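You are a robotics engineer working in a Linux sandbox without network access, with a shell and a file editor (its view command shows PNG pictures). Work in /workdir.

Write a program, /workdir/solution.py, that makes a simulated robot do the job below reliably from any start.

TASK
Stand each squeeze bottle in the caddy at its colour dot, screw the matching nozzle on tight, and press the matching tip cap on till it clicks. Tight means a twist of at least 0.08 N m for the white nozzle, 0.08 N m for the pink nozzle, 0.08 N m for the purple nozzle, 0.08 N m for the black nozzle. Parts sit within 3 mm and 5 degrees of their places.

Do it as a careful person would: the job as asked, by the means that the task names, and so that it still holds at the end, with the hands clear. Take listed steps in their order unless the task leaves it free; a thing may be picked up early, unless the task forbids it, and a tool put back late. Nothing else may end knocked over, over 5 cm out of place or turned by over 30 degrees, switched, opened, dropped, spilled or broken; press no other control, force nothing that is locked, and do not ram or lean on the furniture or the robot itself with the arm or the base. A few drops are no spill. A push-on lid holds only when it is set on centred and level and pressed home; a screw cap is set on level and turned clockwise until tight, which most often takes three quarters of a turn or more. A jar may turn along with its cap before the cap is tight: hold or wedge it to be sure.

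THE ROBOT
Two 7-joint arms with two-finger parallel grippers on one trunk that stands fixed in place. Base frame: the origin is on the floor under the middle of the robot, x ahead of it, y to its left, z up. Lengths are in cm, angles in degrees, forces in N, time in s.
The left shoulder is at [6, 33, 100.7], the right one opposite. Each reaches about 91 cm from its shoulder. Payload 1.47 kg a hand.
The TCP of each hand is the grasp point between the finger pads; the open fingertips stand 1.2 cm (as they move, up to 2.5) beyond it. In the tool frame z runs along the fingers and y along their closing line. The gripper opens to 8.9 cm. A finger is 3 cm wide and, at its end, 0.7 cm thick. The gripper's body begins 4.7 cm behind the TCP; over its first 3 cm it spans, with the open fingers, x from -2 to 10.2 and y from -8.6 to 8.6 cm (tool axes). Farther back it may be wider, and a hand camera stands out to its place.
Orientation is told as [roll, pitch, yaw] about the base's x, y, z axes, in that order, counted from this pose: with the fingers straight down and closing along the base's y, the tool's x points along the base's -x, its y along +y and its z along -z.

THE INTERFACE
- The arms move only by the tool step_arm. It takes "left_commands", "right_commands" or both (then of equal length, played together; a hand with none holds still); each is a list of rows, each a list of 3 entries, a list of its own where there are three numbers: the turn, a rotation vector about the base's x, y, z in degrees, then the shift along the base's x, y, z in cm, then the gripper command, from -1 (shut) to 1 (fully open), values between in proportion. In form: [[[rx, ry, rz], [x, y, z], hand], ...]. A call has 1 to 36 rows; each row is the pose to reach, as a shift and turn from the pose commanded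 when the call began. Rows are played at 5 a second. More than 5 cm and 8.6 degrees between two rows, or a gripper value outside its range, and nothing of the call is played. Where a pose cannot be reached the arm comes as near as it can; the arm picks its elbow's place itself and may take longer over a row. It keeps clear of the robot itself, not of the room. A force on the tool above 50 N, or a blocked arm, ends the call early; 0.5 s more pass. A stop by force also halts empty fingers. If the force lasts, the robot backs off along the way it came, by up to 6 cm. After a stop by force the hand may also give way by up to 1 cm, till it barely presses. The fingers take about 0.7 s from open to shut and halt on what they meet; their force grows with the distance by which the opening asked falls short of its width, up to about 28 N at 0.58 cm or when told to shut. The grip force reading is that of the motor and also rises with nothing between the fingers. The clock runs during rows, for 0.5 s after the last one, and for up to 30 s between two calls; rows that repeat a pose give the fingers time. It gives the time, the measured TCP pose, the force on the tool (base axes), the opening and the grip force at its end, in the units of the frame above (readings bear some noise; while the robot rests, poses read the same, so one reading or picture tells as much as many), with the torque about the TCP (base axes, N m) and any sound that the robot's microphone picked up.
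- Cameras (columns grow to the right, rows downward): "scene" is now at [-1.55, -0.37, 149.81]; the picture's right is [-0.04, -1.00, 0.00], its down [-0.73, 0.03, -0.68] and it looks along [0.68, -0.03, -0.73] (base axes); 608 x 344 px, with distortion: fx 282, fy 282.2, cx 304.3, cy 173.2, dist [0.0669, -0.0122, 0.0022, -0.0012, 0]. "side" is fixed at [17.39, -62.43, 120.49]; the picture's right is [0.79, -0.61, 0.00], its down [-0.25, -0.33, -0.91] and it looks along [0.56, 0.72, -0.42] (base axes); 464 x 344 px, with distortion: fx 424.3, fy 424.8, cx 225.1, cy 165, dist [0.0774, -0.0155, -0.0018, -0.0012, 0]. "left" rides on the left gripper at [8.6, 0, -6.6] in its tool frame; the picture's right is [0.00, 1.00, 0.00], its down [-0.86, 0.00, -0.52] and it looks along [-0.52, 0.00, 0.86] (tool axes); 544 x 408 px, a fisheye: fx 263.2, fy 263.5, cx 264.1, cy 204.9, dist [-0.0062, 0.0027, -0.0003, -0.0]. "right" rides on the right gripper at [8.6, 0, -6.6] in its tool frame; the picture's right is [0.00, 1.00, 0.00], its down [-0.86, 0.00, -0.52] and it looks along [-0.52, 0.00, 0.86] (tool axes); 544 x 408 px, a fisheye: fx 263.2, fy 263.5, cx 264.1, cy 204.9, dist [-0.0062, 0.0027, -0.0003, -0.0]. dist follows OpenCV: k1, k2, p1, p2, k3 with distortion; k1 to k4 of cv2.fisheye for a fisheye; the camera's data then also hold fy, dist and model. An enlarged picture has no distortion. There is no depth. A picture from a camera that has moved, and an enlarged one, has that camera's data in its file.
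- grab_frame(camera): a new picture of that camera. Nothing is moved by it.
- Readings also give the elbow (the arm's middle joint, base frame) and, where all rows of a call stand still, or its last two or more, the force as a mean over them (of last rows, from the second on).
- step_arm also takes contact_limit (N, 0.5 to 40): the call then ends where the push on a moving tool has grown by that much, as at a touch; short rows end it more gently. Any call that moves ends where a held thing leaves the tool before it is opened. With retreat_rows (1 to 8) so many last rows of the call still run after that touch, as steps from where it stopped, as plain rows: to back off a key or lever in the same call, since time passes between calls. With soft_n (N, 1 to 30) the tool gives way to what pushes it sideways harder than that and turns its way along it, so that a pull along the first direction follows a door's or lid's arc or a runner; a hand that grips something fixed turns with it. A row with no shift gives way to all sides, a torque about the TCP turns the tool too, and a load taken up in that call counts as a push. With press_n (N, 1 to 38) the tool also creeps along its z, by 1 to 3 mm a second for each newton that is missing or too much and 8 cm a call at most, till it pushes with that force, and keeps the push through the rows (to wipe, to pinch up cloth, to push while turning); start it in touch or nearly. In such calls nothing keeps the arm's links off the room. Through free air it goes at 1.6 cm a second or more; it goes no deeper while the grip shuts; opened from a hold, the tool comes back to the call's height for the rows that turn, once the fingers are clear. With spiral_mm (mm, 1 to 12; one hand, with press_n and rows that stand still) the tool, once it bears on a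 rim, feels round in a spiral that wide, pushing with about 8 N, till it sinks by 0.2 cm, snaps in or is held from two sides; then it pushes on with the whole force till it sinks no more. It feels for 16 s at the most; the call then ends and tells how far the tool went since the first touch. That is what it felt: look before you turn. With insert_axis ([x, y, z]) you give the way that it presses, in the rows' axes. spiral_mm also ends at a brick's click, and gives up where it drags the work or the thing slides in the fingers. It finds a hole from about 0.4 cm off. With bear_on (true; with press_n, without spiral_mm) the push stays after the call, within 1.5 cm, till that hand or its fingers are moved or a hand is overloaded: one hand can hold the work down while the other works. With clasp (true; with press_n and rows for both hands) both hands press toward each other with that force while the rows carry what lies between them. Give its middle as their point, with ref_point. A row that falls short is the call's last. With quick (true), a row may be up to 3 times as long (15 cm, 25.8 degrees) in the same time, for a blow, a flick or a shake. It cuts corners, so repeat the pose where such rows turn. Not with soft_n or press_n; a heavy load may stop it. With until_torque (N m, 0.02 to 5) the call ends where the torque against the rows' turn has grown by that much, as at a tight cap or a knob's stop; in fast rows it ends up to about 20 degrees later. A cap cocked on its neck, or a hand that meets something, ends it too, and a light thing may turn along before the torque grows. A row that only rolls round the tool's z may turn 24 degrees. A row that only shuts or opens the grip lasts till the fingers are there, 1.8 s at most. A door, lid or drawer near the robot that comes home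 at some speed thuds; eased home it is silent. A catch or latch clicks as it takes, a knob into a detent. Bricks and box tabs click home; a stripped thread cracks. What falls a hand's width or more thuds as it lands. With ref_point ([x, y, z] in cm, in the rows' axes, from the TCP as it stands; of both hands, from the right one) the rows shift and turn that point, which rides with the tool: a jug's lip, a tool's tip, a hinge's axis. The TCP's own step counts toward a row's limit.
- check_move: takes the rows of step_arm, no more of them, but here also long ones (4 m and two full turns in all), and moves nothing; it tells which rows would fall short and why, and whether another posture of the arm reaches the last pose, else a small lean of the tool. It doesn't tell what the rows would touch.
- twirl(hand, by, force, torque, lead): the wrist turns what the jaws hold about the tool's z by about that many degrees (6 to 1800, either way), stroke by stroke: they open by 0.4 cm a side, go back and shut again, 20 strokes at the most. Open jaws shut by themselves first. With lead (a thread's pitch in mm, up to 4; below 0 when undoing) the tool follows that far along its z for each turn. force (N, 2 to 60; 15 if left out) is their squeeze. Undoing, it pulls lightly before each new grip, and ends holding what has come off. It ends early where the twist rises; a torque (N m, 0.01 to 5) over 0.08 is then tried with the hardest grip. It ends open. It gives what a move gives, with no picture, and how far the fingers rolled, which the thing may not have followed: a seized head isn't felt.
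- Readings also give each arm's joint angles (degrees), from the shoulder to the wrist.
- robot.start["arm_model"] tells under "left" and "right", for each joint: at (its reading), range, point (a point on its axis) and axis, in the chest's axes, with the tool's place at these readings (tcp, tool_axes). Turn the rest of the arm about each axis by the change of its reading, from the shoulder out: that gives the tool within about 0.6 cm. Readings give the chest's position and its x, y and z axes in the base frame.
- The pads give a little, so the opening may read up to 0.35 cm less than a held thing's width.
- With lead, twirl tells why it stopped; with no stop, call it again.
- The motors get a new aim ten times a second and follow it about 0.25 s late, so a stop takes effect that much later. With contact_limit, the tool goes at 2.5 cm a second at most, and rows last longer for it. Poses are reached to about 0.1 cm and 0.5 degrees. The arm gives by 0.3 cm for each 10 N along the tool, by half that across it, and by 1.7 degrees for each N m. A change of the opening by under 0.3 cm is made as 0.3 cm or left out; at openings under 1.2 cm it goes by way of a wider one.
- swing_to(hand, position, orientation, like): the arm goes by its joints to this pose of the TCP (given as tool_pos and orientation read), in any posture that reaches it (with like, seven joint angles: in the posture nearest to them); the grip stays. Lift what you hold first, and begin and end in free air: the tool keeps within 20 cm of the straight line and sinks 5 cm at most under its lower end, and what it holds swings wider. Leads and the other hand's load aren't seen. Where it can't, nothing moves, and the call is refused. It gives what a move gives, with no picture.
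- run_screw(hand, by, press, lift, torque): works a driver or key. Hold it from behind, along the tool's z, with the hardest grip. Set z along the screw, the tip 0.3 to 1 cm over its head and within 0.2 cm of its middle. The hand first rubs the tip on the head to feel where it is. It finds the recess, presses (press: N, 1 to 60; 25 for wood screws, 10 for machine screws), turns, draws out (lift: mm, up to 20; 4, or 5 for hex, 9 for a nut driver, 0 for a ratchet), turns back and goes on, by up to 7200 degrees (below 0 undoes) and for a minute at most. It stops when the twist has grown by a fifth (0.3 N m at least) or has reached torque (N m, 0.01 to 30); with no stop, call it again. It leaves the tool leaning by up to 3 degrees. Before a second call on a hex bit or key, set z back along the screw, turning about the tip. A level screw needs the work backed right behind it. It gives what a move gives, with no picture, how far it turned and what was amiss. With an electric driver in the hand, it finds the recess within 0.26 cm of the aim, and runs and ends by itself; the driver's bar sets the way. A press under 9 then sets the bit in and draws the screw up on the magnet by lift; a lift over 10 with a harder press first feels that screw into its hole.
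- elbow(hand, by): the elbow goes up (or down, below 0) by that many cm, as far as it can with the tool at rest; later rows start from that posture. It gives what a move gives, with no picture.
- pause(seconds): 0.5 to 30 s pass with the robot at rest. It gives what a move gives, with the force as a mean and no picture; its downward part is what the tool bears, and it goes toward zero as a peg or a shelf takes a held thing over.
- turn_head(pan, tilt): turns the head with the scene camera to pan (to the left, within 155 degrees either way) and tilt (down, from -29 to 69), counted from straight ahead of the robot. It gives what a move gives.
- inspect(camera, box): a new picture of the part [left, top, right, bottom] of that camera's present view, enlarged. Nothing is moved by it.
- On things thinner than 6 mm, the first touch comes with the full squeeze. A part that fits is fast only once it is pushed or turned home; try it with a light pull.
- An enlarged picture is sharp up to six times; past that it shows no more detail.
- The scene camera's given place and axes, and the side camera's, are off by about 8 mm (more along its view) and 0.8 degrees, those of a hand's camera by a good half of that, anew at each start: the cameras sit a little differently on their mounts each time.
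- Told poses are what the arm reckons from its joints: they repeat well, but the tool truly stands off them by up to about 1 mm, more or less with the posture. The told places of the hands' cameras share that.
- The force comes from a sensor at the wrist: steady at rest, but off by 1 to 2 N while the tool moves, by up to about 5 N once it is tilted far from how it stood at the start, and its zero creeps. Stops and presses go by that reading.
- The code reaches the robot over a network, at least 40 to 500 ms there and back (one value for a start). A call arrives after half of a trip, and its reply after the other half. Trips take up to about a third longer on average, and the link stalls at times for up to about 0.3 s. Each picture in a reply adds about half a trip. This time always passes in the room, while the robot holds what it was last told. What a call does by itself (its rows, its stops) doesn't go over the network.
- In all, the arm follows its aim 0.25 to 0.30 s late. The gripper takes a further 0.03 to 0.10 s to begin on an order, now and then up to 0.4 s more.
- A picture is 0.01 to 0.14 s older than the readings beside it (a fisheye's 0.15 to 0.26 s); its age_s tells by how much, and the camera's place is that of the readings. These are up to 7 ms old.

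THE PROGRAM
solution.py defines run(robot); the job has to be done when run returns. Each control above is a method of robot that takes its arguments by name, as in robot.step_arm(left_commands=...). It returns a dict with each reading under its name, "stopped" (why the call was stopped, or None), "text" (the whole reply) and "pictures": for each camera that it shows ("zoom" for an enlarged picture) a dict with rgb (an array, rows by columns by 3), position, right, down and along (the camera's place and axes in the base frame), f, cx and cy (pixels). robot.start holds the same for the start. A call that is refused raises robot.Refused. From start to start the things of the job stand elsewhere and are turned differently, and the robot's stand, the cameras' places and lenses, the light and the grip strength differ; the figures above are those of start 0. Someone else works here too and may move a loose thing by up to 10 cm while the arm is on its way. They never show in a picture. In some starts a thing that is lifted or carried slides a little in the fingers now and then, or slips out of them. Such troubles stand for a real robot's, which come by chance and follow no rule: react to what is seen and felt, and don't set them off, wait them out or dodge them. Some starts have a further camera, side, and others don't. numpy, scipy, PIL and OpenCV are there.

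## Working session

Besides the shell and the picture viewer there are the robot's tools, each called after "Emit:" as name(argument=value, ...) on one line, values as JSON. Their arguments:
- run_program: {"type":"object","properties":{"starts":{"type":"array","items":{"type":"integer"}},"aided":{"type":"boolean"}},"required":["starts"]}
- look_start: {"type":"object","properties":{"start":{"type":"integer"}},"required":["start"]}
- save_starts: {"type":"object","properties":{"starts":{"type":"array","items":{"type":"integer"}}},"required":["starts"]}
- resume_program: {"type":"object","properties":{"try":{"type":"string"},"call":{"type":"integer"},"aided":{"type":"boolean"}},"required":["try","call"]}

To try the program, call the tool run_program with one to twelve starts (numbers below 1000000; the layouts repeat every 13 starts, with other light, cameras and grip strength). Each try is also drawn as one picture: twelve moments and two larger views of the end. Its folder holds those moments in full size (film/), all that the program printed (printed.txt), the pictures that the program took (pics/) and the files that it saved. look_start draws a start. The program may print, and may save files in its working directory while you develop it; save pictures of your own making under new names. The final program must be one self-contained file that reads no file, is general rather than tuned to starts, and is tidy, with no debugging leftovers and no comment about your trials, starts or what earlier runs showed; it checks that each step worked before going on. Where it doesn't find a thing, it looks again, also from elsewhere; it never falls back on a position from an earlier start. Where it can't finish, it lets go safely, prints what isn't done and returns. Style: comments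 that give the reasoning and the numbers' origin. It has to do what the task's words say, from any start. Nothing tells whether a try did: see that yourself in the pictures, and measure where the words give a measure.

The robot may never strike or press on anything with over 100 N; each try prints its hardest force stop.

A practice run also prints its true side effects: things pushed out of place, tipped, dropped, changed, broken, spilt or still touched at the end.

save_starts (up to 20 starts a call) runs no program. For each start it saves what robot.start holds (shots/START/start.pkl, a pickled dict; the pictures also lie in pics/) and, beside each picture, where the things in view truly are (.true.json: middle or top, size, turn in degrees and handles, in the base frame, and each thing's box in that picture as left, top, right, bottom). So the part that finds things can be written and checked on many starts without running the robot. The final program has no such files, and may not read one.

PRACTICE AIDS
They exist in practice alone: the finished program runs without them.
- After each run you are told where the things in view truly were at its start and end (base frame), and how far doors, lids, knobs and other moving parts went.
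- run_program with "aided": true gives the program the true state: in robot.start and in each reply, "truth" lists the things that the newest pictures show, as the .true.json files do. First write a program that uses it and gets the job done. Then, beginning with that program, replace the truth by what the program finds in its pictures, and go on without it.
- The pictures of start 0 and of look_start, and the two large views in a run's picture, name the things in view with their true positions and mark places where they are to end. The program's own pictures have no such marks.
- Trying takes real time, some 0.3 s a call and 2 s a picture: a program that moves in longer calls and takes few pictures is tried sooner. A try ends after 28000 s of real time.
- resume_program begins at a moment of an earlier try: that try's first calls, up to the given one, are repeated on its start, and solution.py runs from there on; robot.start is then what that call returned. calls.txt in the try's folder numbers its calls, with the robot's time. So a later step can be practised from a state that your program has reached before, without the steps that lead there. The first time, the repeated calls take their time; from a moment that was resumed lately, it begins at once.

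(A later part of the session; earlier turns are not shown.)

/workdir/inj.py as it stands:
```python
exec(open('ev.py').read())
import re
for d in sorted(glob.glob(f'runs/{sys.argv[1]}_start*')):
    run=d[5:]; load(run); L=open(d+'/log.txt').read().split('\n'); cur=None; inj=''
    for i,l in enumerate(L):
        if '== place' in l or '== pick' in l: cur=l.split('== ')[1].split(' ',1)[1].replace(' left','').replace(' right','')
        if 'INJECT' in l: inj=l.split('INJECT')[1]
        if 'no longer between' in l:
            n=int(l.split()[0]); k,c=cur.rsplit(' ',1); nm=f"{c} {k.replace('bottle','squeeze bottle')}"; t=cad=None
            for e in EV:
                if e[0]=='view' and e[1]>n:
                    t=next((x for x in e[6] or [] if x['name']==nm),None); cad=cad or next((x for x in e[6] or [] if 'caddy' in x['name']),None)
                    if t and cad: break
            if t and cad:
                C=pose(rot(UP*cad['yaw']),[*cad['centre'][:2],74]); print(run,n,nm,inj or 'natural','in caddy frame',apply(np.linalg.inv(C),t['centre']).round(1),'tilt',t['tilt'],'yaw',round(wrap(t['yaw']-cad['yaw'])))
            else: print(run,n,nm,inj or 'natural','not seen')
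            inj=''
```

Emit:
run_program(starts=[2,11,4,7,3,5], aided=true)

```text
start 2: the program ran to its end; ended at 1291 s after 801 calls; force stops 0; side effects: none; picture: runs/023_start2/film.png
truly, at the start (base frame, cm): bottle caddy middle [78.8, 9.7, 75.6], turned -86.0 degrees; white squeeze bottle middle [55.6, -3.1, 77.8], turned -63.0 degrees; pink squeeze bottle middle [77.2, 32.7, 77.8], turned -156.0 degrees; purple squeeze bottle middle [67.5, -0.4, 77.8], turned 13.0 degrees; black squeeze bottle middle [70.7, 34.3, 77.8], turned -16.0 degrees; white nozzle middle [70.7, 16.3, 75.3], turned 86.0 degrees; white tip cap middle [63.0, 15.2, 74.7], turned -4.0 degrees; pink nozzle middle [63.1, 5.1, 75.3], turned -90.0 degrees; pink tip cap middle [56.0, 20.8, 74.7], turned -3.0 degrees; purple nozzle middle [65.9, 26.1, 75.3], turned -170.0 degrees; purple tip cap middle [51.9, 12.0, 74.7], turned 56.0 degrees; black nozzle middle [70.0, 8.3, 75.3], turned 16.0 degrees; black tip cap middle [52.9, 6.7, 74.7], turned -161.0 degrees; green dosing cup middle [54.2, -14.8, 76.0], turned 180.0 degrees; green dosing cup middle [54.2, -21.4, 76.0], turned 180.0 degrees; green dosing cup middle [54.2, -28.0, 76.0], turned 180.0 degrees
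truly, at the end (base frame, cm): bottle caddy middle [78.8, 9.7, 75.6], turned -86.0 degrees; white squeeze bottle middle [79.0, 18.7, 78.6], turned -88.0 degrees; pink squeeze bottle middle [79.4, 12.7, 78.6], turned -178.0 degrees; purple squeeze bottle middle [79.8, 6.7, 78.6], turned 3.0 degrees; black squeeze bottle middle [80.2, 0.7, 78.6], turned -87.0 degrees; white nozzle middle [79.0, 18.7, 83.0], turned 2.0 degrees; white tip cap middle [79.0, 18.7, 84.5], turned -146.0 degrees; pink nozzle middle [79.4, 12.7, 83.0], turned 17.0 degrees; pink tip cap middle [79.4, 12.7, 84.5], turned -160.0 degrees; purple nozzle middle [79.8, 6.7, 83.0], turned 2.0 degrees; purple tip cap middle [79.8, 6.7, 84.5], turned -171.0 degrees; black nozzle middle [80.2, 0.7, 83.0], turned -13.0 degrees; black tip cap middle [80.2, 0.7, 84.5], turned -177.0 degrees; label card middle [62.0, 58.0, 91.1], turned -90.0 degrees; green dosing cup middle [54.2, -41.2, 76.0], turned 180.0 degrees; green dosing cup middle [54.2, -34.6, 76.0], turned 180.0 degrees
truly, parts that move: top sink unit drawer slides from 0 (shut) to 475 (open) mm: 0 at the start, 0 to 0 on the way, 0 at the end
purple bottle: in place
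INJECT a 0.00
black bottle: in place
INJECT a 0.00
white bottle: in place
pink bottle: in place
pink nozzle: in place
pink nozzle: turned by 910 degrees, to a twist of 0.24 N m
INJECT a 0.00
purple nozzle: in place
purple nozzle: turned by 911 degrees, to a twist of 0.26 N m
white nozzle: in place
white nozzle: turned by 909 degrees, to a twist of 0.18 N m
black nozzle: in place
black nozzle: turned by 908 degrees, to a twist of 0.37 N m
trouble: the jaws shut to 0.00 cm, which is not a tip cap's width
INJECT n 0.96
trouble: the tip cap is no longer between the fingers
purple tip cap: in place
white tip cap: in place
black tip cap: in place
pink tip cap: in place
white: done
pink: done
purple: done
black: done
801 calls, 758s real, cpu 93s

start 11: the program ran to its end; ended at 1525 s after 1040 calls; force stops 0; side effects: ps purple tip on the floor; picture: runs/023_start11/film.png
truly, at the start (base frame, cm): bottle caddy middle [76.9, 4.3, 75.6], turned -99.0 degrees; white squeeze bottle middle [59.9, -5.1, 77.8], turned -175.0 degrees; pink squeeze bottle middle [75.1, 24.2, 77.8], turned 101.0 degrees; purple squeeze bottle middle [73.0, -14.1, 77.8], turned -156.0 degrees; black squeeze bottle middle [67.9, 26.5, 77.8], turned 160.0 degrees; white nozzle middle [65.5, 3.0, 75.3], turned -69.0 degrees; white tip cap middle [53.9, -0.2, 74.7], turned 105.0 degrees; pink nozzle middle [67.1, -9.1, 75.3], turned -87.0 degrees; pink tip cap middle [57.5, 18.2, 74.8], turned -177.0 degrees; purple nozzle middle [55.3, 10.6, 75.7], turned 150.0 degrees; purple tip cap middle [61.1, 5.5, 74.7], turned -119.0 degrees; black nozzle middle [61.9, 14.7, 75.3], turned 117.0 degrees; black tip cap middle [59.8, 1.0, 74.7], turned -138.0 degrees; green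 dosing cup middle [54.2, -19.8, 76.0], turned 180.0 degrees; green dosing cup middle [54.2, -26.4, 76.0], turned 180.0 degrees; green dosing cup middle [54.2, -33.0, 76.0], turned 180.0 degrees
truly, at the end (base frame, cm): bottle caddy middle [76.8, 4.3, 75.6], turned -99.0 degrees; white squeeze bottle middle [79.0, 13.0, 78.6], turned 170.0 degrees; pink squeeze bottle middle [78.1, 7.1, 78.6], turned 79.0 degrees; purple squeeze bottle middle [77.1, 1.2, 78.6], turned 168.0 degrees; black squeeze bottle middle [76.1, -4.7, 78.6], turned 78.0 degrees; white nozzle middle [79.0, 13.0, 83.0], turned 21.0 degrees; white tip cap middle [79.0, 13.0, 84.5], turned -157.0 degrees; pink nozzle middle [78.1, 7.1, 83.0], turned -11.0 degrees; pink tip cap middle [78.1, 7.1, 84.5], turned 145.0 degrees; purple nozzle middle [77.1, 1.2, 83.0], turned -57.0 degrees; purple tip cap middle [65.7, 21.8, 0.8], turned 72.0 degrees; black nozzle middle [76.1, -4.7, 83.0], turned -35.0 degrees; black tip cap middle [76.1, -4.7, 84.5], turned 149.0 degrees; label card middle [62.0, 53.0, 91.1], turned -90.0 degrees; green dosing cup middle [54.2, -46.2, 76.0], turned 180.0 degrees; green dosing cup middle [54.2, -39.6, 76.0], turned 180.0 degrees
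INJECT a 0.00
purple bottle: in place
white bottle: in place
INJECT a 0.00
pink bottle: in place
black bottle: in place
purple nozzle: in place
purple nozzle: turned by 923 degrees, to a twist of 0.30 N m
INJECT a 0.00
white nozzle: in place
white nozzle: turned by 922 degrees, to a twist of 0.31 N m
pink nozzle: in place
pink nozzle: turned by 923 degrees, to a twist of 0.28 N m
black nozzle: in place
black nozzle: turned by 910 degrees, to a twist of 0.21 N m
pink tip cap: in place
white tip cap: in place
INJECT n 0.78
trouble: the tip cap is no longer between the fingers
INJECT n 0.88
trouble: the tip cap is no longer between the fingers
black tip cap: moved to where it can be taken
black tip cap: in place
trouble: no purple tip cap is in sight
trouble: no purple tip cap is in sight
trouble: no purple tip cap is in sight
trouble: no purple tip cap is in sight
trouble: no purple tip cap is in sight
trouble: no purple tip cap is in sight
trouble: no purple tip cap is in sight
trouble: no purple tip cap is in sight
trouble: no purple tip cap is in sight
trouble: no purple tip cap is in sight
trouble: no purple tip cap is in sight
trouble: no purple tip cap is in sight
trouble: no purple tip cap is in sight
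trouble: no purple tip cap is in sight
trouble: no purple tip cap is in sight
white: done
pink: done
purple: NOT DONE: tip cap pressed on
black: done
1040 calls, 973s real, cpu 150s

start 4: the program ran to its end; ended at 1594 s after 1145 calls; force stops 0; side effects: none; picture: runs/023_start4/film.png
truly, at the start (base frame, cm): bottle caddy middle [81.8, 4.3, 75.6], turned -91.0 degrees; white squeeze bottle middle [58.5, -18.1, 77.8], turned 128.0 degrees; pink squeeze bottle middle [70.8, 12.9, 77.8], turned -99.0 degrees; purple squeeze bottle middle [71.4, -16.5, 77.8], turned -40.0 degrees; black squeeze bottle middle [71.6, 21.5, 77.8], turned -7.0 degrees; white nozzle middle [73.9, -5.7, 75.3], turned 175.0 degrees; white tip cap middle [70.1, -1.6, 74.8], turned -159.0 degrees; pink nozzle middle [64.3, -7.0, 75.3], turned 4.0 degrees; pink tip cap middle [60.1, 9.7, 74.7], turned -23.0 degrees; purple nozzle middle [65.8, 17.2, 75.3], turned -94.0 degrees; purple tip cap middle [66.0, -0.3, 74.7], turned -18.0 degrees; black nozzle middle [71.4, 3.6, 75.3], turned -115.0 degrees; black tip cap middle [60.5, -11.5, 74.7], turned -66.0 degrees; green dosing cup middle [59.2, -24.8, 76.0], turned 180.0 degrees; green dosing cup middle [59.2, -31.4, 76.0], turned 180.0 degrees; label card middle [67.0, 48.0, 91.1], turned -90.0 degrees
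truly, at the end (base frame, cm): bottle caddy middle [81.8, 4.3, 75.6], turned -91.0 degrees; white squeeze bottle middle [82.7, 13.3, 78.6], turned 177.0 degrees; pink squeeze bottle middle [82.6, 7.3, 78.6], turned -93.0 degrees; purple squeeze bottle middle [82.5, 1.4, 78.6], turned 179.0 degrees; black squeeze bottle middle [82.3, -4.7, 78.6], turned -93.0 degrees; white nozzle middle [82.7, 13.3, 83.0], turned 87.0 degrees; white tip cap middle [82.7, 13.3, 84.5], turned 36.0 degrees; pink nozzle middle [82.6, 7.3, 83.0], turned -1.0 degrees; pink tip cap middle [82.6, 7.3, 84.5], turned 179.0 degrees; purple nozzle middle [82.5, 1.4, 83.0], turned -169.0 degrees; purple tip cap middle [82.5, 1.4, 84.5], turned 22.0 degrees; black nozzle middle [82.3, -4.7, 83.0], turned 4.0 degrees; black tip cap middle [82.3, -4.7, 84.5], turned -179.0 degrees; label card middle [67.0, 48.0, 91.1], turned -90.0 degrees; green dosing cup middle [59.2, -51.2, 76.0], turned 180.0 degrees; green dosing cup middle [59.2, -44.6, 76.0], turned 180.0 degrees
truly, parts that move: top sink unit drawer slides from 0 (shut) to 475 (open) mm: 0 at the start, 0 to 0 on the way, 0 at the end
purple bottle: in place
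pink bottle: in place
white bottle: in place
INJECT a 0.00
black bottle: in place
INJECT a 0.00
pink nozzle: in place
pink nozzle: turned by 901 degrees, to a twist of 0.22 N m
INJECT a 0.00
purple nozzle: in place
purple nozzle: turned by 910 degrees, to a twist of 0.21 N m
black nozzle: in place
black nozzle: turned by 912 degrees, to a twist of 0.24 N m
INJECT n 0.79
trouble: the nozzle is no longer between the fingers
white nozzle: in place
white nozzle: turned by 916 degrees, to a twist of 0.21 N m
INJECT n 0.93
trouble: the tip cap is no longer between the fingers
INJECT e 1.00
trouble: the purple tip cap does not go into its place
trouble: the tip cap is no longer between the fingers
the purple nozzle is not clearly seen in its place
black tip cap: in place
pink tip cap: in place
white tip cap: in place
the purple bottle is not clearly seen in its place
purple bottle: in place
trouble: no purple nozzle is in sight
trouble: no purple nozzle is in sight
trouble: no purple nozzle is in sight
the white tip cap is not clearly seen in its place
trouble: no purple nozzle is in sight
trouble: there is no way to take the purple nozzle
trouble: no purple nozzle is in sight
trouble: no purple nozzle is in sight
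trouble: no purple nozzle is in sight
the pink tip cap is not clearly seen in its place
white: done
pink: done
purple: NOT DONE: nozzle screwed tight, tip cap pressed on
black: done
1145 calls, 1040s real, cpu 151s

start 7: the program ran to its end; ended at 1796 s after 1180 calls; force stops 0; side effects: none; picture: runs/023_start7/film.png
truly, at the start (base frame, cm): bottle caddy middle [79.5, -3.2, 75.6], turned -97.0 degrees; white squeeze bottle middle [65.4, -15.5, 77.8], turned -82.0 degrees; pink squeeze bottle middle [67.3, 4.2, 77.8], turned 70.0 degrees; purple squeeze bottle middle [65.8, -23.5, 77.8], turned 158.0 degrees; black squeeze bottle middle [58.7, 16.9, 77.8], turned 153.0 degrees; white nozzle middle [69.5, -2.4, 75.3], turned -80.0 degrees; white tip cap middle [52.3, 2.6, 74.8], turned -171.0 degrees; pink nozzle middle [57.3, -17.7, 75.3], turned 98.0 degrees; pink tip cap middle [54.5, -2.1, 74.7], turned -163.0 degrees; purple nozzle middle [64.7, 11.2, 75.3], turned -96.0 degrees; purple tip cap middle [58.4, -1.1, 74.7], turned 136.0 degrees; black nozzle middle [61.6, -6.5, 75.3], turned 40.0 degrees; black tip cap middle [53.0, 6.6, 74.7], turned -98.0 degrees; label card middle [62.0, 43.0, 91.1], turned -90.0 degrees; green dosing cup middle [54.2, -29.8, 76.0], turned 180.0 degrees; green dosing cup middle [54.2, -36.4, 76.0], turned 180.0 degrees
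truly, at the end (base frame, cm): bottle caddy middle [79.3, -3.2, 75.6], turned -98.0 degrees; white squeeze bottle middle [81.3, 5.6, 78.6], turned -99.0 degrees; pink squeeze bottle middle [80.5, -0.3, 78.6], turned 81.0 degrees; purple squeeze bottle middle [79.7, -6.2, 78.6], turned 172.0 degrees; black squeeze bottle middle [78.9, -12.2, 78.6], turned 82.0 degrees; white nozzle middle [81.3, 5.6, 83.0], turned 5.0 degrees; white tip cap middle [81.3, 5.6, 84.5], turned -51.0 degrees; pink nozzle middle [80.5, -0.3, 83.0], turned -8.0 degrees; pink tip cap middle [80.5, -0.3, 84.5], turned -155.0 degrees; purple nozzle middle [79.7, -6.2, 83.7], turned 171.0 degrees; purple tip cap middle [58.4, -1.1, 74.7], turned 136.0 degrees; black nozzle middle [78.9, -12.2, 83.0], turned -7.0 degrees; black tip cap middle [78.9, -12.2, 84.5], turned 154.0 degrees; label card middle [62.0, 43.0, 91.1], turned -90.0 degrees; green dosing cup middle [54.2, -49.6, 76.0], turned 180.0 degrees; green dosing cup middle [54.2, -43.0, 76.0], turned 180.0 degrees
truly, parts that move: top sink unit drawer slides from 0 (shut) to 475 (open) mm: 0 at the start, 0 to 0 on the way, 0 at the end
pink bottle: in place
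purple bottle: in place
INJECT a 0.00
black bottle: in place
white bottle: in place
white nozzle: in place
white nozzle: turned by 920 degrees, to a twist of 0.22 N m
INJECT e 1.00
trouble: the purple bottle is not seen in its place
the purple bottle is not clearly seen in its place
black nozzle: in place
black nozzle: turned by 914 degrees, to a twist of 0.24 N m
INJECT a 0.00
pink nozzle: in place
pink nozzle: turned by 907 degrees, to a twist of 0.39 N m
INJECT m 0.68
trouble: the tip cap is no longer between the fingers
INJECT a 0.00
pink tip cap: in place
trouble: there is no way to take the black tip cap
trouble: there is no way to take the white tip cap
black tip cap: drawn into the open
INJECT e 1.00
trouble: the black tip cap does not go into its place
black tip cap: in place
white tip cap: drawn into the open
white tip cap: in place
the white tip cap is not clearly seen in its place
purple bottle: in place
trouble: no purple nozzle is in sight
trouble: there is no way to take the purple nozzle
trouble: there is no way to take the purple nozzle
trouble: there is no way to take the purple nozzle
trouble: there is no way to take the purple nozzle
trouble: there is no way to take the purple nozzle
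trouble: there is no way to take the purple nozzle
trouble: there is no way to take the purple nozzle
white: done
pink: done
purple: NOT DONE: nozzle screwed tight, tip cap pressed on
black: done
1180 calls, 1093s real, cpu 154s

start 3: the program ran to its end; ended at 1717 s after 1134 calls; force stops 0; side effects: none; picture: runs/023_start3/film.png
truly, at the start (base frame, cm): bottle caddy middle [80.6, 17.7, 75.6], turned -86.0 degrees; white squeeze bottle middle [61.8, 8.8, 77.8], turned -176.0 degrees; pink squeeze bottle middle [73.7, 37.6, 77.8], turned -4.0 degrees; purple squeeze bottle middle [68.4, -1.9, 77.8], turned 67.0 degrees; black squeeze bottle middle [71.1, 24.0, 77.8], turned -92.0 degrees; white nozzle middle [71.4, 18.1, 75.7], turned 174.0 degrees; white tip cap middle [60.0, 23.6, 74.7], turned 22.0 degrees; pink nozzle middle [64.7, 16.5, 75.3], turned 68.0 degrees; pink tip cap middle [57.2, 37.1, 74.7], turned -140.0 degrees; purple nozzle middle [60.3, 30.0, 75.3], turned 1.0 degrees; purple tip cap middle [65.7, 4.2, 74.7], turned -86.0 degrees; black nozzle middle [55.4, 22.2, 75.3], turned 88.0 degrees; black tip cap middle [58.3, 3.4, 74.8], turned 173.0 degrees; green dosing cup middle [54.2, -9.8, 76.0], turned 180.0 degrees; green dosing cup middle [54.2, -16.4, 76.0], turned 180.0 degrees; label card middle [62.0, 63.0, 91.1], turned -90.0 degrees
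truly, at the end (base frame, cm): bottle caddy middle [80.6, 17.7, 75.6], turned -86.0 degrees; white squeeze bottle middle [80.8, 26.7, 78.6], turned -179.0 degrees; pink squeeze bottle middle [81.2, 20.6, 78.6], turned -86.0 degrees; purple squeeze bottle middle [81.6, 14.7, 78.6], turned 91.0 degrees; black squeeze bottle middle [82.0, 8.7, 78.6], turned -88.0 degrees; white nozzle middle [80.8, 26.7, 83.0], turned 137.0 degrees; white tip cap middle [80.8, 26.7, 84.5], turned -31.0 degrees; pink nozzle middle [81.2, 20.6, 83.0], turned -88.0 degrees; pink tip cap middle [81.2, 20.6, 84.5], turned 173.0 degrees; purple nozzle middle [81.6, 14.7, 83.0], turned -38.0 degrees; purple tip cap middle [81.6, 14.7, 84.5], turned -157.0 degrees; black nozzle middle [82.0, 8.7, 83.0], turned -134.0 degrees; black tip cap middle [82.0, 8.7, 84.5], turned 150.0 degrees; label card middle [62.0, 63.0, 91.1], turned -90.0 degrees; green dosing cup middle [54.2, -36.2, 76.0], turned 180.0 degrees; green dosing cup middle [54.2, -29.6, 76.0], turned 180.0 degrees
truly, parts that move: top sink unit drawer slides from 0 (shut) to 475 (open) mm: 0 at the start, 0 to 0 on the way, 0 at the end
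white bottle: in place
purple bottle: in place
black bottle: in place
INJECT e 1.00
pink bottle: in place
INJECT n 0.90
trouble: the nozzle is no longer between the fingers
INJECT m 0.64
trouble: the nozzle is no longer between the fingers
pink nozzle: in place
pink nozzle: turned by 912 degrees, to a twist of 0.30 N m
purple nozzle: in place
purple nozzle: turned by 916 degrees, to a twist of 0.29 N m
trouble: the jaws shut to 2.84 cm, which is not a nozzle's width
trouble: there is no way to take the black nozzle
black nozzle: drawn into the open
black nozzle: in place
black nozzle: turned by 910 degrees, to a twist of 0.32 N m
trouble: the jaws shut to 0.00 cm, which is not a nozzle's width
white nozzle: drawn into the open
white nozzle: in place
white nozzle: turned by 907 degrees, to a twist of 0.31 N m
INJECT a 0.00
black tip cap: in place
white tip cap: in place
INJECT m 0.42
trouble: the tip cap is no longer between the fingers
INJECT m 0.73
trouble: the tip cap is no longer between the fingers
trouble: there is no way to take the purple tip cap
trouble: there is no way to take the pink tip cap
pink tip cap: drawn into the open
pink tip cap: in place
purple tip cap: drawn into the open
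purple tip cap: in place
white: done
pink: done
purple: done
black: done
1134 calls, 1042s real, cpu 154s

start 5: the program ran to its end; ended at 1559 s after 956 calls; force stops 0; side effects: none; picture: runs/023_start5/film.png
truly, at the start (base frame, cm): bottle caddy middle [76.7, 5.0, 75.6], turned -86.0 degrees; white squeeze bottle middle [67.6, -4.3, 77.8], turned -92.0 degrees; pink squeeze bottle middle [76.5, 26.2, 77.8], turned 168.0 degrees; purple squeeze bottle middle [64.4, -14.1, 77.8], turned 17.0 degrees; black squeeze bottle middle [58.9, 25.4, 77.8], turned 154.0 degrees; white nozzle middle [59.8, 9.3, 75.7], turned 171.0 degrees; white tip cap middle [54.7, 5.9, 74.7], turned -25.0 degrees; pink nozzle middle [59.4, 3.4, 75.7], turned 170.0 degrees; pink tip cap middle [64.5, 22.8, 74.7], turned -149.0 degrees; purple nozzle middle [60.4, 15.8, 75.3], turned 83.0 degrees; purple tip cap middle [57.1, -3.7, 74.7], turned -52.0 degrees; black nozzle middle [67.9, 12.4, 75.3], turned 110.0 degrees; black tip cap middle [53.5, 2.1, 74.7], turned -1.0 degrees; green dosing cup middle [54.2, -19.8, 76.0], turned 180.0 degrees; green dosing cup middle [54.2, -26.4, 76.0], turned 180.0 degrees; green dosing cup middle [54.2, -33.0, 76.0], turned 180.0 degrees
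truly, at the end (base frame, cm): bottle caddy middle [76.7, 5.1, 75.6], turned -86.0 degrees; white squeeze bottle middle [76.8, 14.1, 78.6], turned -86.0 degrees; pink squeeze bottle middle [77.2, 8.1, 78.6], turned -88.0 degrees; purple squeeze bottle middle [77.7, 2.1, 78.6], turned 93.0 degrees; black squeeze bottle middle [78.2, -3.9, 78.6], turned 93.0 degrees; white nozzle middle [76.8, 14.1, 83.0], turned -10.0 degrees; white tip cap middle [76.8, 14.1, 84.5], turned -172.0 degrees; pink nozzle middle [77.2, 8.1, 83.0], turned -8.0 degrees; pink tip cap middle [77.2, 8.1, 84.5], turned -81.0 degrees; purple nozzle middle [77.7, 2.1, 83.0], turned -13.0 degrees; purple tip cap middle [77.7, 2.1, 84.5], turned 87.0 degrees; black nozzle middle [78.2, -3.9, 83.0], turned 3.0 degrees; black tip cap middle [78.2, -3.9, 84.5], turned -174.0 degrees; label card middle [62.0, 53.0, 91.1], turned -90.0 degrees; green dosing cup middle [54.2, -46.2, 76.0], turned 180.0 degrees; green dosing cup middle [54.2, -39.6, 76.0], turned 180.0 degrees
truly, parts that move: top sink unit drawer slides from 0 (shut) to 475 (open) mm: 0 at the start, 0 to 0 on the way, 0 at the end
purple bottle: in place
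white bottle: in place
black bottle: in place
trouble: the bottle is no longer between the fingers
pink bottle: moved to where it can be taken
pink bottle: in place
pink nozzle: in place
pink nozzle: turned by 915 degrees, to a twist of 0.30 N m
INJECT n 0.97
white nozzle: in place
white nozzle: turned by 906 degrees, to a twist of 0.24 N m
purple nozzle: in place
purple nozzle: turned by 906 degrees, to a twist of 0.23 N m
black nozzle: in place
black nozzle: turned by 911 degrees, to a twist of 0.25 N m
black tip cap: in place
INJECT n 0.86
trouble: the tip cap is no longer between the fingers
purple tip cap: in place
trouble: the jaws shut to 0.00 cm, which is not a tip cap's width
trouble: the white tip cap points another way than it seemed
INJECT a 0.00
white tip cap: in place
pink tip cap: drawn into the open
trouble: the tip cap is no longer between the fingers
pink tip cap: in place
white: done
pink: done
purple: done
black: done
956 calls, 903s real, cpu 120s
```

```bash
cd /workdir; python inj.py 023; grep -h "fit fell_into" runs/023_*/log.txt | cut -c1-150; n=$(grep -n "INJECT e" runs/023_start4/log.txt | head -1 | cut -d: -f1); sed -n "$((n-6)),$((n+75))p" runs/023_start4/log.txt | cut -c1-190
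```

```text
023_start11 703 purple tip cap  n 0.78 in caddy frame [-15.5 -13.7 -73.2] tilt 180 yaw 171
023_start11 743 black tip cap  n 0.88 in caddy frame [ 13.5 -12.8   0.8] tilt 180 yaw 108
023_start2 632 purple tip cap  n 0.96 in caddy frame [ 2.9 -8.4  0.8] tilt 0 yaw -89
023_start3 220 white nozzle  n 0.90 in caddy frame [ -8.5 -20.1   1. ] tilt 120 yaw 87
023_start3 260 pink nozzle  m 0.64 in caddy frame [ -9.4 -31.8   1.3] tilt 90 yaw 23
023_start3 929 purple tip cap  m 0.42 in caddy frame [ 4.6 -4.8  0.8] tilt 0 yaw -78
023_start3 977 pink tip cap  m 0.73 in caddy frame [-2.2 -1.8  4. ] tilt 0 yaw -78
023_start4 550 white nozzle  n 0.79 in caddy frame [-3.5 -8.1  1. ] tilt 121 yaw -122
023_start4 703 white tip cap  n 0.93 in caddy frame [-10.8 -21.7   0.6] tilt 90 yaw -10
023_start4 819 purple tip cap  e 1.00 in caddy frame [  3.2 -16.2   1.8] tilt 90 yaw -4
023_start5 177 pink squeeze bottle natural in caddy frame [-18.    1.1   1.8] tilt 90 yaw -104
023_start5 702 purple tip cap  n 0.86 in caddy frame [ 2.8 -7.1  0.6] tilt 90 yaw -94
023_start5 903 pink tip cap  a 0.00 in caddy frame [-0.5 -9.4  0.8] tilt 0 yaw 0
023_start7 618 white tip cap  m 0.68 in caddy frame [-7.  -2.8  3.8] tilt 90 yaw -109
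  71    fit fell_into_place bottle 0.74 moved 0.18 0.0 purple squeeze bottle err [ 0.11 -0.04 -0.11] tilt 0.0/0 yaw 1.0
 150    fit fell_into_place bottle 0.76 moved 0.08 0.0 pink squeeze bottle err [ 0.06 -0.16  0.11] tilt 0.0/0 yaw -0.3
 318    fit fell_into_place nozzle 0.70 moved 0.10 0.0 white nozzle err [-0.08 -0.15  0.25] tilt 0.0/0 yaw -31.5
 701    fit fell_into_place tip cap 0.12 moved 0.10 0.0 pink tip cap err [-0.93 -5.99  0.04] tilt 0.0/0 yaw 25.7
 741    fit fell_into_place tip cap 0.18 moved 0.19 0.0 pink tip cap err [ -2.09 -11.9   -0.11] tilt 0.0/0 yaw 25.6
 122    fit fell_into_place bottle 0.76 moved 0.19 0.0 black squeeze bottle err [ 0.04  0.   -0.09] tilt 0.0/0 yaw 0.1
 158    fit fell_into_place bottle 0.82 moved 0.09 0.0 white squeeze bottle err [-0.   -0.    0.08] tilt 0.0/0 yaw 0.2
 319    fit fell_into_place nozzle 0.76 moved 0.15 0.0 purple nozzle err [-0.09  0.01  0.17] tilt 0.0/0 yaw 1.0
 630    fit fell_into_place tip cap 0.15 moved 0.10 0.0 purple tip cap err [9.16 0.6  9.83] tilt 0.0/0 yaw -1.2
 186    fit fell_into_place bottle 0.79 moved 0.13 0.0 pink squeeze bottle err [ 0.04 -0.01 -0.04] tilt 0.0/0 yaw -0.3
 218    fit fell_into_place nozzle 0.16 moved 0.12 0.0 pink nozzle err [16.05 10.14  8.51] tilt 0.0/90 yaw 25.9
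 258    fit fell_into_place nozzle 0.11 moved 0.04 0.0 white nozzle err [21.26 -4.11  8.8 ] tilt 0.0/120 yaw 2.8
 835    fit fell_into_place tip cap 0.65 moved 0.09 0.0 black tip cap err [ 0.07  0.03 -0.07] tilt 0.0/0 yaw 34.8
 927    fit fell_into_place tip cap 0.16 moved 0.25 0.0 black tip cap err [-0.46  6.13  0.24] tilt 0.0/0 yaw 33.8
 975    fit fell_into_place tip cap 0.08 moved 0.11 0.0 white tip cap err [ 0.31 -5.89  0.07] tilt 0.0/0 yaw 34.8
 179    fit fell_into_place bottle 0.77 moved 0.28 0.0 black squeeze bottle err [ 0.06 -0.06 -0.14] tilt 0.0/0 yaw -0.4
 219    fit fell_into_place nozzle 0.65 moved 0.17 0.0 pink nozzle err [0.01 0.13 0.21] tilt 0.0/0 yaw -2.3
 331    fit fell_into_place nozzle 0.78 moved 0.12 0.0 purple nozzle err [-0.11 -0.07  0.02] tilt 0.0/0 yaw -13.5
 548    fit fell_into_place nozzle 0.18 moved 0.09 0.0 pink nozzle err [-0.09  6.03  0.93] tilt 0.0/0 yaw -0.3
 701    fit fell_into_place tip cap 0.19 moved 0.17 0.0 purple tip cap err [16.58 13.54  9.8 ] tilt 0.0/90 yaw 16.6
 364    fit fell_into_place nozzle 0.53 moved 0.18 0.0 white nozzle err [-0.05  0.01  0.3 ] tilt 0.0/0 yaw 13.4
 700    fit fell_into_place tip cap 0.29 moved 0.28 0.0 black tip cap err [-0.38  5.83  0.2 ] tilt 0.0/0 yaw -1.6
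 827    fit fell_into_place tip cap 0.75 moved 0.17 0.0 white tip cap err [-0.09  0.02  0.18] tilt 0.0/0 yaw -3.6
 132    fit fell_into_place bottle 0.76 moved 0.26 0.0 black squeeze bottle err [ 0.13 -0.03 -0.13] tilt 0.0/0 yaw -0.1
 509    fit fell_into_place nozzle 0.74 moved 0.09 0.0 pink nozzle err [-0.03  0.05  0.14] tilt 0.0/0 yaw -1.2
 616    fit fell_into_place tip cap 0.11 moved 0.17 0.0 white tip cap err [3.85 1.58 6.89] tilt 0.0/90 yaw 18.8
 665    fit fell_into_place tip cap 0.73 moved 0.25 0.0 pink tip cap err [-0.1  -0.02  0.12] tilt 0.0/0 yaw -29.3
 729 1130s st l 3 [70.97 -1.47 86.28] w 1.35 F [-0.28  3.1  -1.24] Mz -0.48   
 730    fit review_grip tip cap 0.82 moved 0.07 0.2 purple tip cap err [-0.08 -0.03 -0.02] tilt 0.2/0 yaw -1.5
 731    fit locate nozzle 0.78 moved 0.22 0.0 purple nozzle err [-0.11 -0.05 -0.04] tilt 0.0/0 yaw -9.5
 732 1133s st l 9 [80.49  0.85 88.84] w 1.35 F [-0.09  3.01 -1.07] Mz -0.47   
 733    fit review_grip tip cap 0.84 moved 0.02 0.0 purple tip cap err [-0.05 -0.   -0.07] tilt 0.2/0 yaw -1.5
 734    fit locate nozzle 0.63 moved 0.04 0.0 purple nozzle err [-0.08 -0.03 -0.06] tilt 0.0/0 yaw -9.5
 734 >>> INJECT e 1.00
 735 1135s st l 4 [80.52  0.8  86.54] w 1.35 F [-0.36  3.07 -1.09] Mz -0.49   
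 736 1136s st l 1 [80.52  0.81 86.54] w 1.92 F [-0.44  3.13 -1.1 ] Mz -0.49   
 737 1138s st l 3 [80.52  0.81 86.54] w 1.92 F [-0.45  3.12 -1.1 ] Mz -0.49   
 738 1138s st l 1 [80.52  0.81 86.54] w 1.23 F [-0.48  3.12 -1.08] Mz -0.48   
 739 1140s st l 3 [80.52  0.81 86.54] w 1.23 F [-0.47  3.12 -1.11] Mz -0.49   
 740 1141s st l 19 [80.62  0.78 86.52] w 1.23 F [-0.9  3.  -0.4] Mz -0.49  {'contact_limit': 3.5} ["stopped in row 4 (left hand): the force on the tool changed by as much as was asked; the c
 741 1142s st l 3 [80.48  0.86 86.54] w 1.23 F [-0.36  2.74 -0.58] Mz -0.47   
 742 1144s st l 3 [80.38  0.89 86.55] w 1.23 F [-0.09  2.73 -0.6 ] Mz -0.45   
 743 1145s st l 19 [80.43  0.87 86.52] w 1.23 F [-0.3  2.9  0. ] Mz -0.46  {'contact_limit': 3.5} ["stopped in row 5 (left hand): the force on the tool changed by as much as was asked; the c
 744 1146s st l 3 [80.47  0.86 86.55] w 1.23 F [-0.13  2.64 -0.46] Mz -0.47   
 745 1148s st l 3 [80.65  0.82 86.55] w 1.23 F [-0.66  2.77 -0.83] Mz -0.46   
 746 1149s st l 19 [80.66  0.8  86.54] w 1.23 F [-0.8  3.  -0.2] Mz -0.49  {'contact_limit': 3.5} ["stopped in row 4 (left hand): the force on the tool changed by as much as was asked; the c
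 747 1150s st l 3 [80.66  0.8  86.54] w 1.23 F [-0.8   2.86 -0.43] Mz -0.45   
 748 1151s st l 3 [80.57  1.   86.58] w 1.23 F [-0.65  2.47 -0.34] Mz -0.46   
 749 1153s st l 20 [80.62  0.97 86.57] w 1.23 F [-0.9  2.6  0.2] Mz -0.47  {'contact_limit': 3.5} ["stopped in row 5 (left hand): the force on the tool changed by as much as was asked; the c
 750 1154s st l 3 [80.52  0.95 86.54] w 1.23 F [-0.4   2.37  0.93] Mz -0.47   
 751 1155s st l 3 [80.52  0.72 86.54] w 1.23 F [-0.44  3.27 -0.03] Mz -0.44   
 752 1157s st l 19 [80.58  0.73 86.54] w 1.23 F [-0.8  3.3  0.1] Mz -0.47  {'contact_limit': 3.5} ["stopped in row 4 (left hand): the force on the tool changed by as much as was asked; the c
 753 1158s st l 3 [80.48  0.67 86.56] w 1.23 F [-0.25  3.32 -0.34] Mz -0.48   
 754 1159s st l 3 [80.3   0.78 86.57] w 1.23 F [-0.14  3.06 -0.25] Mz -0.47   
 755 1161s st l 20 [80.29  0.81 86.57] w 1.23 F [0.1 2.9 0.3] Mz -0.44  {'contact_limit': 3.5} ["stopped in row 5 (left hand): the force on the tool changed by as much as was asked; the comm
 756 1162s st l 3 [80.32  0.8  86.54] w 1.23 F [0.21 2.76 0.98] Mz -0.46   
 757 1163s st l 3 [80.44  0.95 86.55] w 1.23 F [0.05 2.33 0.39] Mz -0.45   
 758 1165s st l 19 [80.42  0.99 86.55] w 1.23 F [-0.1  2.3  0.6] Mz -0.45  {'contact_limit': 3.5} ["stopped in row 5 (left hand): the force on the tool changed by as much as was asked; the c
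 759 1166s st l 3 [80.42  0.91 86.55] w 1.23 F [0.08 2.34 0.73] Mz -0.44   
 760 1167s st l 3 [80.4   0.71 86.55] w 1.23 F [-0.01  3.19  0.29] Mz -0.43   
 761 1169s st l 19 [80.48  0.71 86.54] w 1.23 F [-0.5  3.4  0.2] Mz -0.46  {'contact_limit': 3.5} ["stopped in row 4 (left hand): the force on the tool changed by as much as was asked; the c
 762 1170s st l 3 [80.35  0.63 86.58] w 1.23 F [-0.03  3.24  0.21] Mz -0.44   
 763 1171s st l 3 [80.59  0.9  86.58] w 1.23 F [-0.62  2.53 -0.31] Mz -0.45   
 764 1172s st l 20 [80.61  0.85 86.56] w 1.23 F [-0.9  2.6 -0.1] Mz -0.45  {'contact_limit': 3.5} ["stopped in row 4 (left hand): the force on the tool changed by as much as was asked; the c
 765 1174s st l 3 [80.71  0.99 86.61] w 1.23 F [-0.78  2.51 -0.31] Mz -0.43   
 766 1175s st l 3 [80.68  0.79 86.56] w 1.23 F [-0.97  3.17  0.5 ] Mz -0.46   
 767 1176s st l 19 [80.71  0.78 86.56] w 1.23 F [-1.1  3.4  0.6] Mz -0.49  {'contact_limit': 3.5} ["stopped in row 5 (left hand): the force on the tool changed by as much as was asked; the c
 768 1178s st l 3 [80.58  0.68 86.55] w 1.23 F [-0.75  3.29 -0.17] Mz -0.48   
 769 1179s st l 4 [80.61  0.64 88.74] w 1.23 F [-0.52  2.93 -1.08] Mz -0.48   
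 770 1182s st l 9 [70.84 -1.55 86.28] w 1.23 F [-0.71  2.96 -0.97] Mz -0.46   
 771 1182s sw l 0 [70.85 -1.55 86.3 ] w 1.23 F [-0.3  3.  -1.2] Mz -0.47 dq 0  
 772 1184s st l 3 [70.85 -1.55 86.3 ] w 1.23 F [-0.55  2.97 -1.08] Mz -0.46   
 773    fit review_grip tip cap 0.30 moved 0.04 4.5 purple tip cap err [-0.12 -0.    1.58] tilt 4.3/1 yaw -4.3
 774    fit locate nozzle 0.79 moved 0.05 0.0 purple nozzle err [-0.13 -0.04 -0.04] tilt 0.0/0 yaw -12.5
 775 1186s st l 9 [80.54  0.84 88.96] w 1.23 F [-0.25  2.37 -0.95] Mz -0.4   
 776    fit review_grip tip cap 0.28 moved 0.33 12.5 purple tip cap err [ 0.03 -0.    1.66] tilt 12.7/5 yaw -4.6
 777    fit locate nozzle 0.69 moved 0.01 0.0 purple nozzle err [-0.12 -0.03 -0.05] tilt 0.0/0 yaw -12.5
 778 1189s st l 5 [80.89  0.89 88.05] w 1.23 F [0.9  2.13 8.2 ] Mz -0.31   
 779 1190s st l 3 [80.71  0.82 87.57] w 1.23 F [-0.33  2.3   9.25] Mz -0.25   
 780 1191s st l 3 [80.67  0.89 86.96] w 1.23 F [0.73 2.37 2.93] Mz -0.29   
 781 1192s st l 19 [80.71  0.91 86.97] w 1.23 F [0.1 1.8 0.5] Mz -0.31  {'contact_limit': 3.5} ["stopped in row 5 (left hand): the force on the tool changed by as much as was asked; the comm
 782 1194s st l 3 [80.51  0.86 87.01] w 1.23 F [0.94 2.55 1.85] Mz -0.3   
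 783 1195s st l 3 [80.46  0.83 87.02] w 1.23 F [1.1  2.73 1.92] Mz -0.3   
 784 1197s st l 20 [80.41  0.87 87.01] w 1.23 F [0.8 2.2 1.7] Mz -0.29  {'contact_limit': 3.5} ["stopped in row 5 (left hand): the force on the tool changed by as much as was asked; the comm
 785 1198s st l 3 [80.42  0.81 86.99] w 1.23 F [0.53 2.41 1.91] Mz -0.28   
 786 1199s st l 3 [80.67  0.77 86.98] w 1.23 F [0.39 2.44 1.47] Mz -0.3   
 787 1201s st l 20 [80.73  0.83 86.94] w 1.23 F [0.4 2.1 1.2] Mz -0.3  {'contact_limit': 3.5} ["stopped in row 5 (left hand): the force on the tool changed by as much as was asked; the comma
 788 1202s st l 3 [80.76  0.84 86.93] w 1.23 F [0.32 1.97 1.11] Mz -0.28   
 789 1203s st l 3 [80.55  0.88 87.  ] w 1.23 F [0.17 1.88 0.86] Mz -0.31   
 790 1205s st l 20 [80.6   0.92 86.98] w 1.23 F [1.2 1.2 0.5] Mz -0.31  {'contact_limit': 3.5} ['heard: snap', "stopped in row 5 (left hand): the force on the tool changed by as much as was 
 791 1206s st l 3 [80.61  0.92 86.94] w 1.23 F [1.17 0.91 1.26] Mz -0.32   
 792 1207s st l 3 [80.59  0.77 86.97] w 1.23 F [0.85 2.24 0.79] Mz -0.29   
 793 1209s st l 19 [80.63  0.8  86.96] w 1.23 F [0.9 1.9 0.4] Mz -0.29  {'contact_limit': 3.5} ["stopped in row 5 (left hand): the force on the tool changed by as much as was asked; the comm
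 794 1210s st l 3 [80.56  0.76 86.99] w 1.23 F [0.85 2.9  0.03] Mz -0.28   
 795 1211s st l 3 [80.4   0.75 87.01] w 1.23 F [1.35 2.31 0.72] Mz -0.32   
 796 1213s st l 20 [80.4   0.77 86.99] w 1.23 F [1.1 2.3 0.9] Mz -0.32  {'contact_limit': 3.5} ["stopped in row 5 (left hand): the force on the tool changed by as much as was asked; the comm
 797 1214s st l 3 [80.33  0.86 87.02] w 1.23 F [1.26 1.6  1.06] Mz -0.32   
 798 1215s st l 3 [80.41  0.89 87.01] w 1.23 F [0.42 1.22 1.59] Mz -0.32   
 799 1217s st l 20 [80.49  0.93 87.01] w 1.23 F [0.2 1.8 0.7] Mz -0.32  {'contact_limit': 3.5} ["stopped in row 6 (left hand): the force on the tool changed by as much as was asked; the comm
 800 1218s st l 3 [80.44  0.97 87.02] w 1.23 F [0.82 0.65 1.03] Mz -0.38   
 801 1219s st l 3 [80.47  0.86 87.01] w 1.23 F [0.36 1.99 1.61] Mz -0.33   
 802 1221s st l 20 [80.55  0.84 86.99] w 1.23 F [0.9 2.1 0.4] Mz -0.34  {'contact_limit': 3.5} ["stopped in row 5 (left hand): the force on the tool changed by as much as was asked; the comm
 803 1222s st l 3 [80.41  0.66 87.03] w 1.23 F [0.83 2.67 1.32] Mz -0.28   
 804 1223s st l 3 [80.63  0.9  87.  ] w 1.23 F [-0.02  1.82  0.95] Mz -0.28   
 805 1225s st l 20 [80.79  0.94 86.94] w 1.23 F [0.4 1.7 0.1] Mz -0.29  {'contact_limit': 3.5} ["stopped in row 5 (left hand): the force on the tool changed by as much as was asked; the comm
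 806 1226s st l 3 [80.67  0.94 86.94] w 1.23 F [ 0.58  1.61 -0.25] Mz -0.3   
 807 1227s st l 3 [80.67  0.71 86.99] w 1.23 F [ 0.14  2.67 -0.31] Mz -0.27   
 808 1229s st l 20 [80.68  0.73 86.97] w 1.23 F [-0.1  2.6  0.1] Mz -0.29  {'contact_limit': 3.5} ["stopped in row 4 (left hand): the force on the tool changed by as much as was asked; the c
 809 1230s st l 3 [80.7   0.68 87.  ] w 1.23 F [ 0.47  3.28 -0.38] Mz -0.27   
```

```bash
cd /workdir && n=$(grep -n "INJECT e" runs/023_start7/log.txt | head -1 | cut -d: -f1); sed -n "$((n-6)),$((n+42))p" runs/023_start7/log.txt | cut -c1-190;  grep -h "fit audit" runs/02[023]_*/log.txt | awk '{n=$4; s=$5; if (n=="tip") s=$6; print n, s}' | sort | awk '{a[$1]=a[$1]" "$2} END {for (k in a) {m=split(a[k],v," "); printf "%s n=%d: ",k,m; for(i=1;i<=22;i++) printf "%s ",v[i]; print "median",v[int(m/2)]}}'
```

```text
 304 484s st l 3 [68.65 -4.73 87.18] w 2.56 F [-6.27 -2.2   2.26] Mz 0.43   
 305    fit review_grip nozzle 0.74 moved 0.03 0.6 purple nozzle err [-0.02 -0.02  0.02] tilt 0.5/0 yaw -0.2
 306    fit locate bottle 0.69 moved 0.06 0.1 purple squeeze bottle err [0.03 0.   0.04] tilt 0.0/0 yaw -0.2
 307 488s st l 9 [78.4  -6.01 87.59] w 2.56 F [-5.88 -2.3   2.65] Mz 0.41   
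 308    fit review_grip nozzle 0.74 moved 0.00 0.1 purple nozzle err [-0.07  0.    0.02] tilt 0.3/1 yaw -0.0
 309    fit locate bottle 0.62 moved 0.08 0.3 purple squeeze bottle err [-0.03 -0.    0.08] tilt 0.0/0 yaw -0.5
 309 >>> INJECT e 1.00
 310 490s st l 4 [78.37 -6.   84.62] w 2.56 F [-6.23 -2.08  2.46] Mz 0.44   
 311 492s st l 1 [78.38 -5.99 84.64] w 3.19 F [-6.43 -2.09  2.59] Mz 0.39   
 312 493s st l 3 [78.37 -5.99 84.63] w 3.19 F [-6.45 -2.02  2.58] Mz 0.4   
 313 494s st l 1 [78.37 -6.   84.63] w 2.6 F [-6.49 -2.05  2.58] Mz 0.39   
 314 495s st l 3 [78.37 -5.99 84.63] w 2.6 F [-6.55 -2.12  2.58] Mz 0.41   
 315 497s st l 15 [78.39 -6.   84.63] w 2.6 F [-6.4 -2.2  3.2] Mz 0.4  {'contact_limit': 3.5} ["stopped in row 4 (left hand): the force on the tool changed by as much as was asked; the comma
 316 498s st l 3 [78.28 -6.03 84.67] w 2.6 F [-6.27 -2.19  3.48] Mz 0.39   
 317 500s st l 3 [78.23 -6.02 84.66] w 2.56 F [-5.07 -2.33  4.82] Mz 0.42   
 318 501s st l 15 [78.25 -6.01 84.65] w 2.56 F [-5.8 -2.   4.1] Mz 0.43  {'contact_limit': 3.5} ["stopped in row 5 (left hand): the force on the tool changed by as much as was asked; the com
 319 503s st l 3 [78.21 -6.02 84.64] w 2.56 F [-5.1  -1.91  4.64] Mz 0.42   
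 320 504s st l 3 [78.35 -6.06 84.65] w 2.56 F [-7.53 -0.89  6.14] Mz 0.39   
 321 506s st l 15 [78.42 -6.05 84.64] w 2.56 F [-6.5 -1.5  4.5] Mz 0.4  {'contact_limit': 3.5} ["stopped in row 5 (left hand): the force on the tool changed by as much as was asked; the comm
 322 507s st l 3 [78.42 -6.01 84.64] w 2.56 F [-6.72 -2.59  4.89] Mz 0.36   
 323 508s st l 3 [78.28 -5.95 84.64] w 2.56 F [-5.5  -4.89  4.33] Mz 0.44   
 324 510s st l 15 [78.29 -5.94 84.63] w 2.56 F [-5.6 -4.6  3.8] Mz 0.44  {'contact_limit': 3.5} ["stopped in row 4 (left hand): the force on the tool changed by as much as was asked; the com
 325 511s st l 3 [78.31 -5.98 84.64] w 2.56 F [-7.12 -4.72  3.88] Mz 0.4   
 326 513s st l 3 [78.39 -6.   84.63] w 2.56 F [-7.73 -3.34  5.38] Mz 0.38   
 327 514s st l 15 [78.49 -6.01 84.66] w 2.56 F [-5.9 -3.2  3.7] Mz 0.38  {'contact_limit': 3.5} ["stopped in row 5 (left hand): the force on the tool changed by as much as was asked; the com
 328 516s st l 3 [78.29 -6.13 84.64] w 2.56 F [-5.51 -0.59  4.47] Mz 0.47   
 329 517s st l 3 [78.07 -6.1  84.65] w 2.56 F [-3.86 -1.17  5.22] Mz 0.4   
 330 519s st l 15 [78.07 -6.12 84.66] w 2.56 F [-5.2 -1.4  4. ] Mz 0.43  {'contact_limit': 3.5} ["stopped in row 5 (left hand): the force on the tool changed by as much as was asked; the com
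 331 520s st l 3 [78.02 -6.05 84.66] w 2.56 F [-4.72 -3.88  4.44] Mz 0.41   
 332 521s st l 3 [78.08 -5.97 84.66] w 2.56 F [-6.22 -3.99  5.38] Mz 0.39   
 333 523s st l 15 [78.15 -5.95 84.64] w 2.56 F [-5.4 -3.5  3.9] Mz 0.34  {'contact_limit': 3.5} ["stopped in row 5 (left hand): the force on the tool changed by as much as was asked; the com
 334 524s st l 3 [78.12 -5.97 84.65] w 2.6 F [-5.64 -4.78  4.34] Mz 0.28   
 335 526s st l 3 [78.23 -6.03 84.63] w 2.6 F [-6.61 -3.31  5.03] Mz 0.34   
 336 528s st l 15 [78.33 -6.04 84.61] w 2.6 F [-6.1 -3.   3.7] Mz 0.35  {'contact_limit': 3.5} ["stopped in row 5 (left hand): the force on the tool changed by as much as was asked; the comm
 337 529s st l 3 [78.18 -6.01 84.63] w 2.6 F [-4.76 -1.31  3.27] Mz 0.42   
 338 530s st l 3 [78.31 -6.   84.61] w 2.6 F [-7.18 -2.46  4.66] Mz 0.45   
 339 532s st l 3 [78.32 -5.97 84.61] w 2.6 F [-7.32 -3.02  4.84] Mz 0.42   
 340 533s st l 15 [78.39 -5.92 84.64] w 2.6 F [-6.2 -3.1  3.9] Mz 0.38  {'contact_limit': 3.5} ["stopped in row 4 (left hand): the force on the tool changed by as much as was asked; the comm
 341 535s st l 3 [78.43 -5.98 84.63] w 2.6 F [-6.53 -5.14  4.05] Mz 0.37   
 342 536s st l 3 [78.48 -6.01 84.64] w 2.6 F [-7.94 -3.08  4.92] Mz 0.39   
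 343 538s st l 15 [78.56 -6.04 84.67] w 2.6 F [-6.8 -2.7  4. ] Mz 0.38  {'contact_limit': 3.5} ["stopped in row 4 (left hand): the force on the tool changed by as much as was asked; the comm
 344 539s st l 3 [78.43 -6.06 84.62] w 2.6 F [-5.95 -1.25  4.54] Mz 0.38   
 345 540s st l 4 [78.43 -6.15 87.48] w 2.6 F [-6.36 -2.08  1.63] Mz 0.41   
 346 543s st l 9 [68.71 -4.77 87.3 ] w 2.6 F [-6.12 -1.86  1.38] Mz 0.4   
 347 544s sw l 0 [68.62 -4.76 87.36] w 2.6 F [-6.2 -2.1  1.2] Mz 0.4 dq 1  
 348 546s st l 3 [68.69 -4.76 87.34] w 2.6 F [-5.93 -2.11  1.34] Mz 0.41   
 349    fit review_grip nozzle 0.31 moved 0.29 1.0 purple nozzle err [ 0.27 -0.08  1.18] tilt 0.9/0 yaw 1.0
 350    fit locate bottle 0.16 moved 0.50 0.0 bottle caddy err [-0.07 -3.24  3.07] tilt 0.0/0 yaw -0.5
 350 >>> trouble: the purple bottle is not seen in its place
tip n=252: 0.00 0.28 0.29 0.30 0.30 0.32 0.33 0.33 0.35 0.35 0.39 0.39 0.40 0.41 0.46 0.51 0.51 0.54 0.60 0.61 0.61 0.62 median 0.74
nozzle n=134: 0.12 0.57 0.57 0.60 0.60 0.60 0.60 0.61 0.61 0.61 0.61 0.61 0.61 0.61 0.62 0.62 0.62 0.62 0.62 0.62 0.62 0.62 median 0.66
bottle n=175: 0.14 0.29 0.34 0.34 0.35 0.35 0.37 0.37 0.38 0.38 0.38 0.38 0.39 0.40 0.41 0.41 0.41 0.41 0.41 0.41 0.42 0.42 median 0.72
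```

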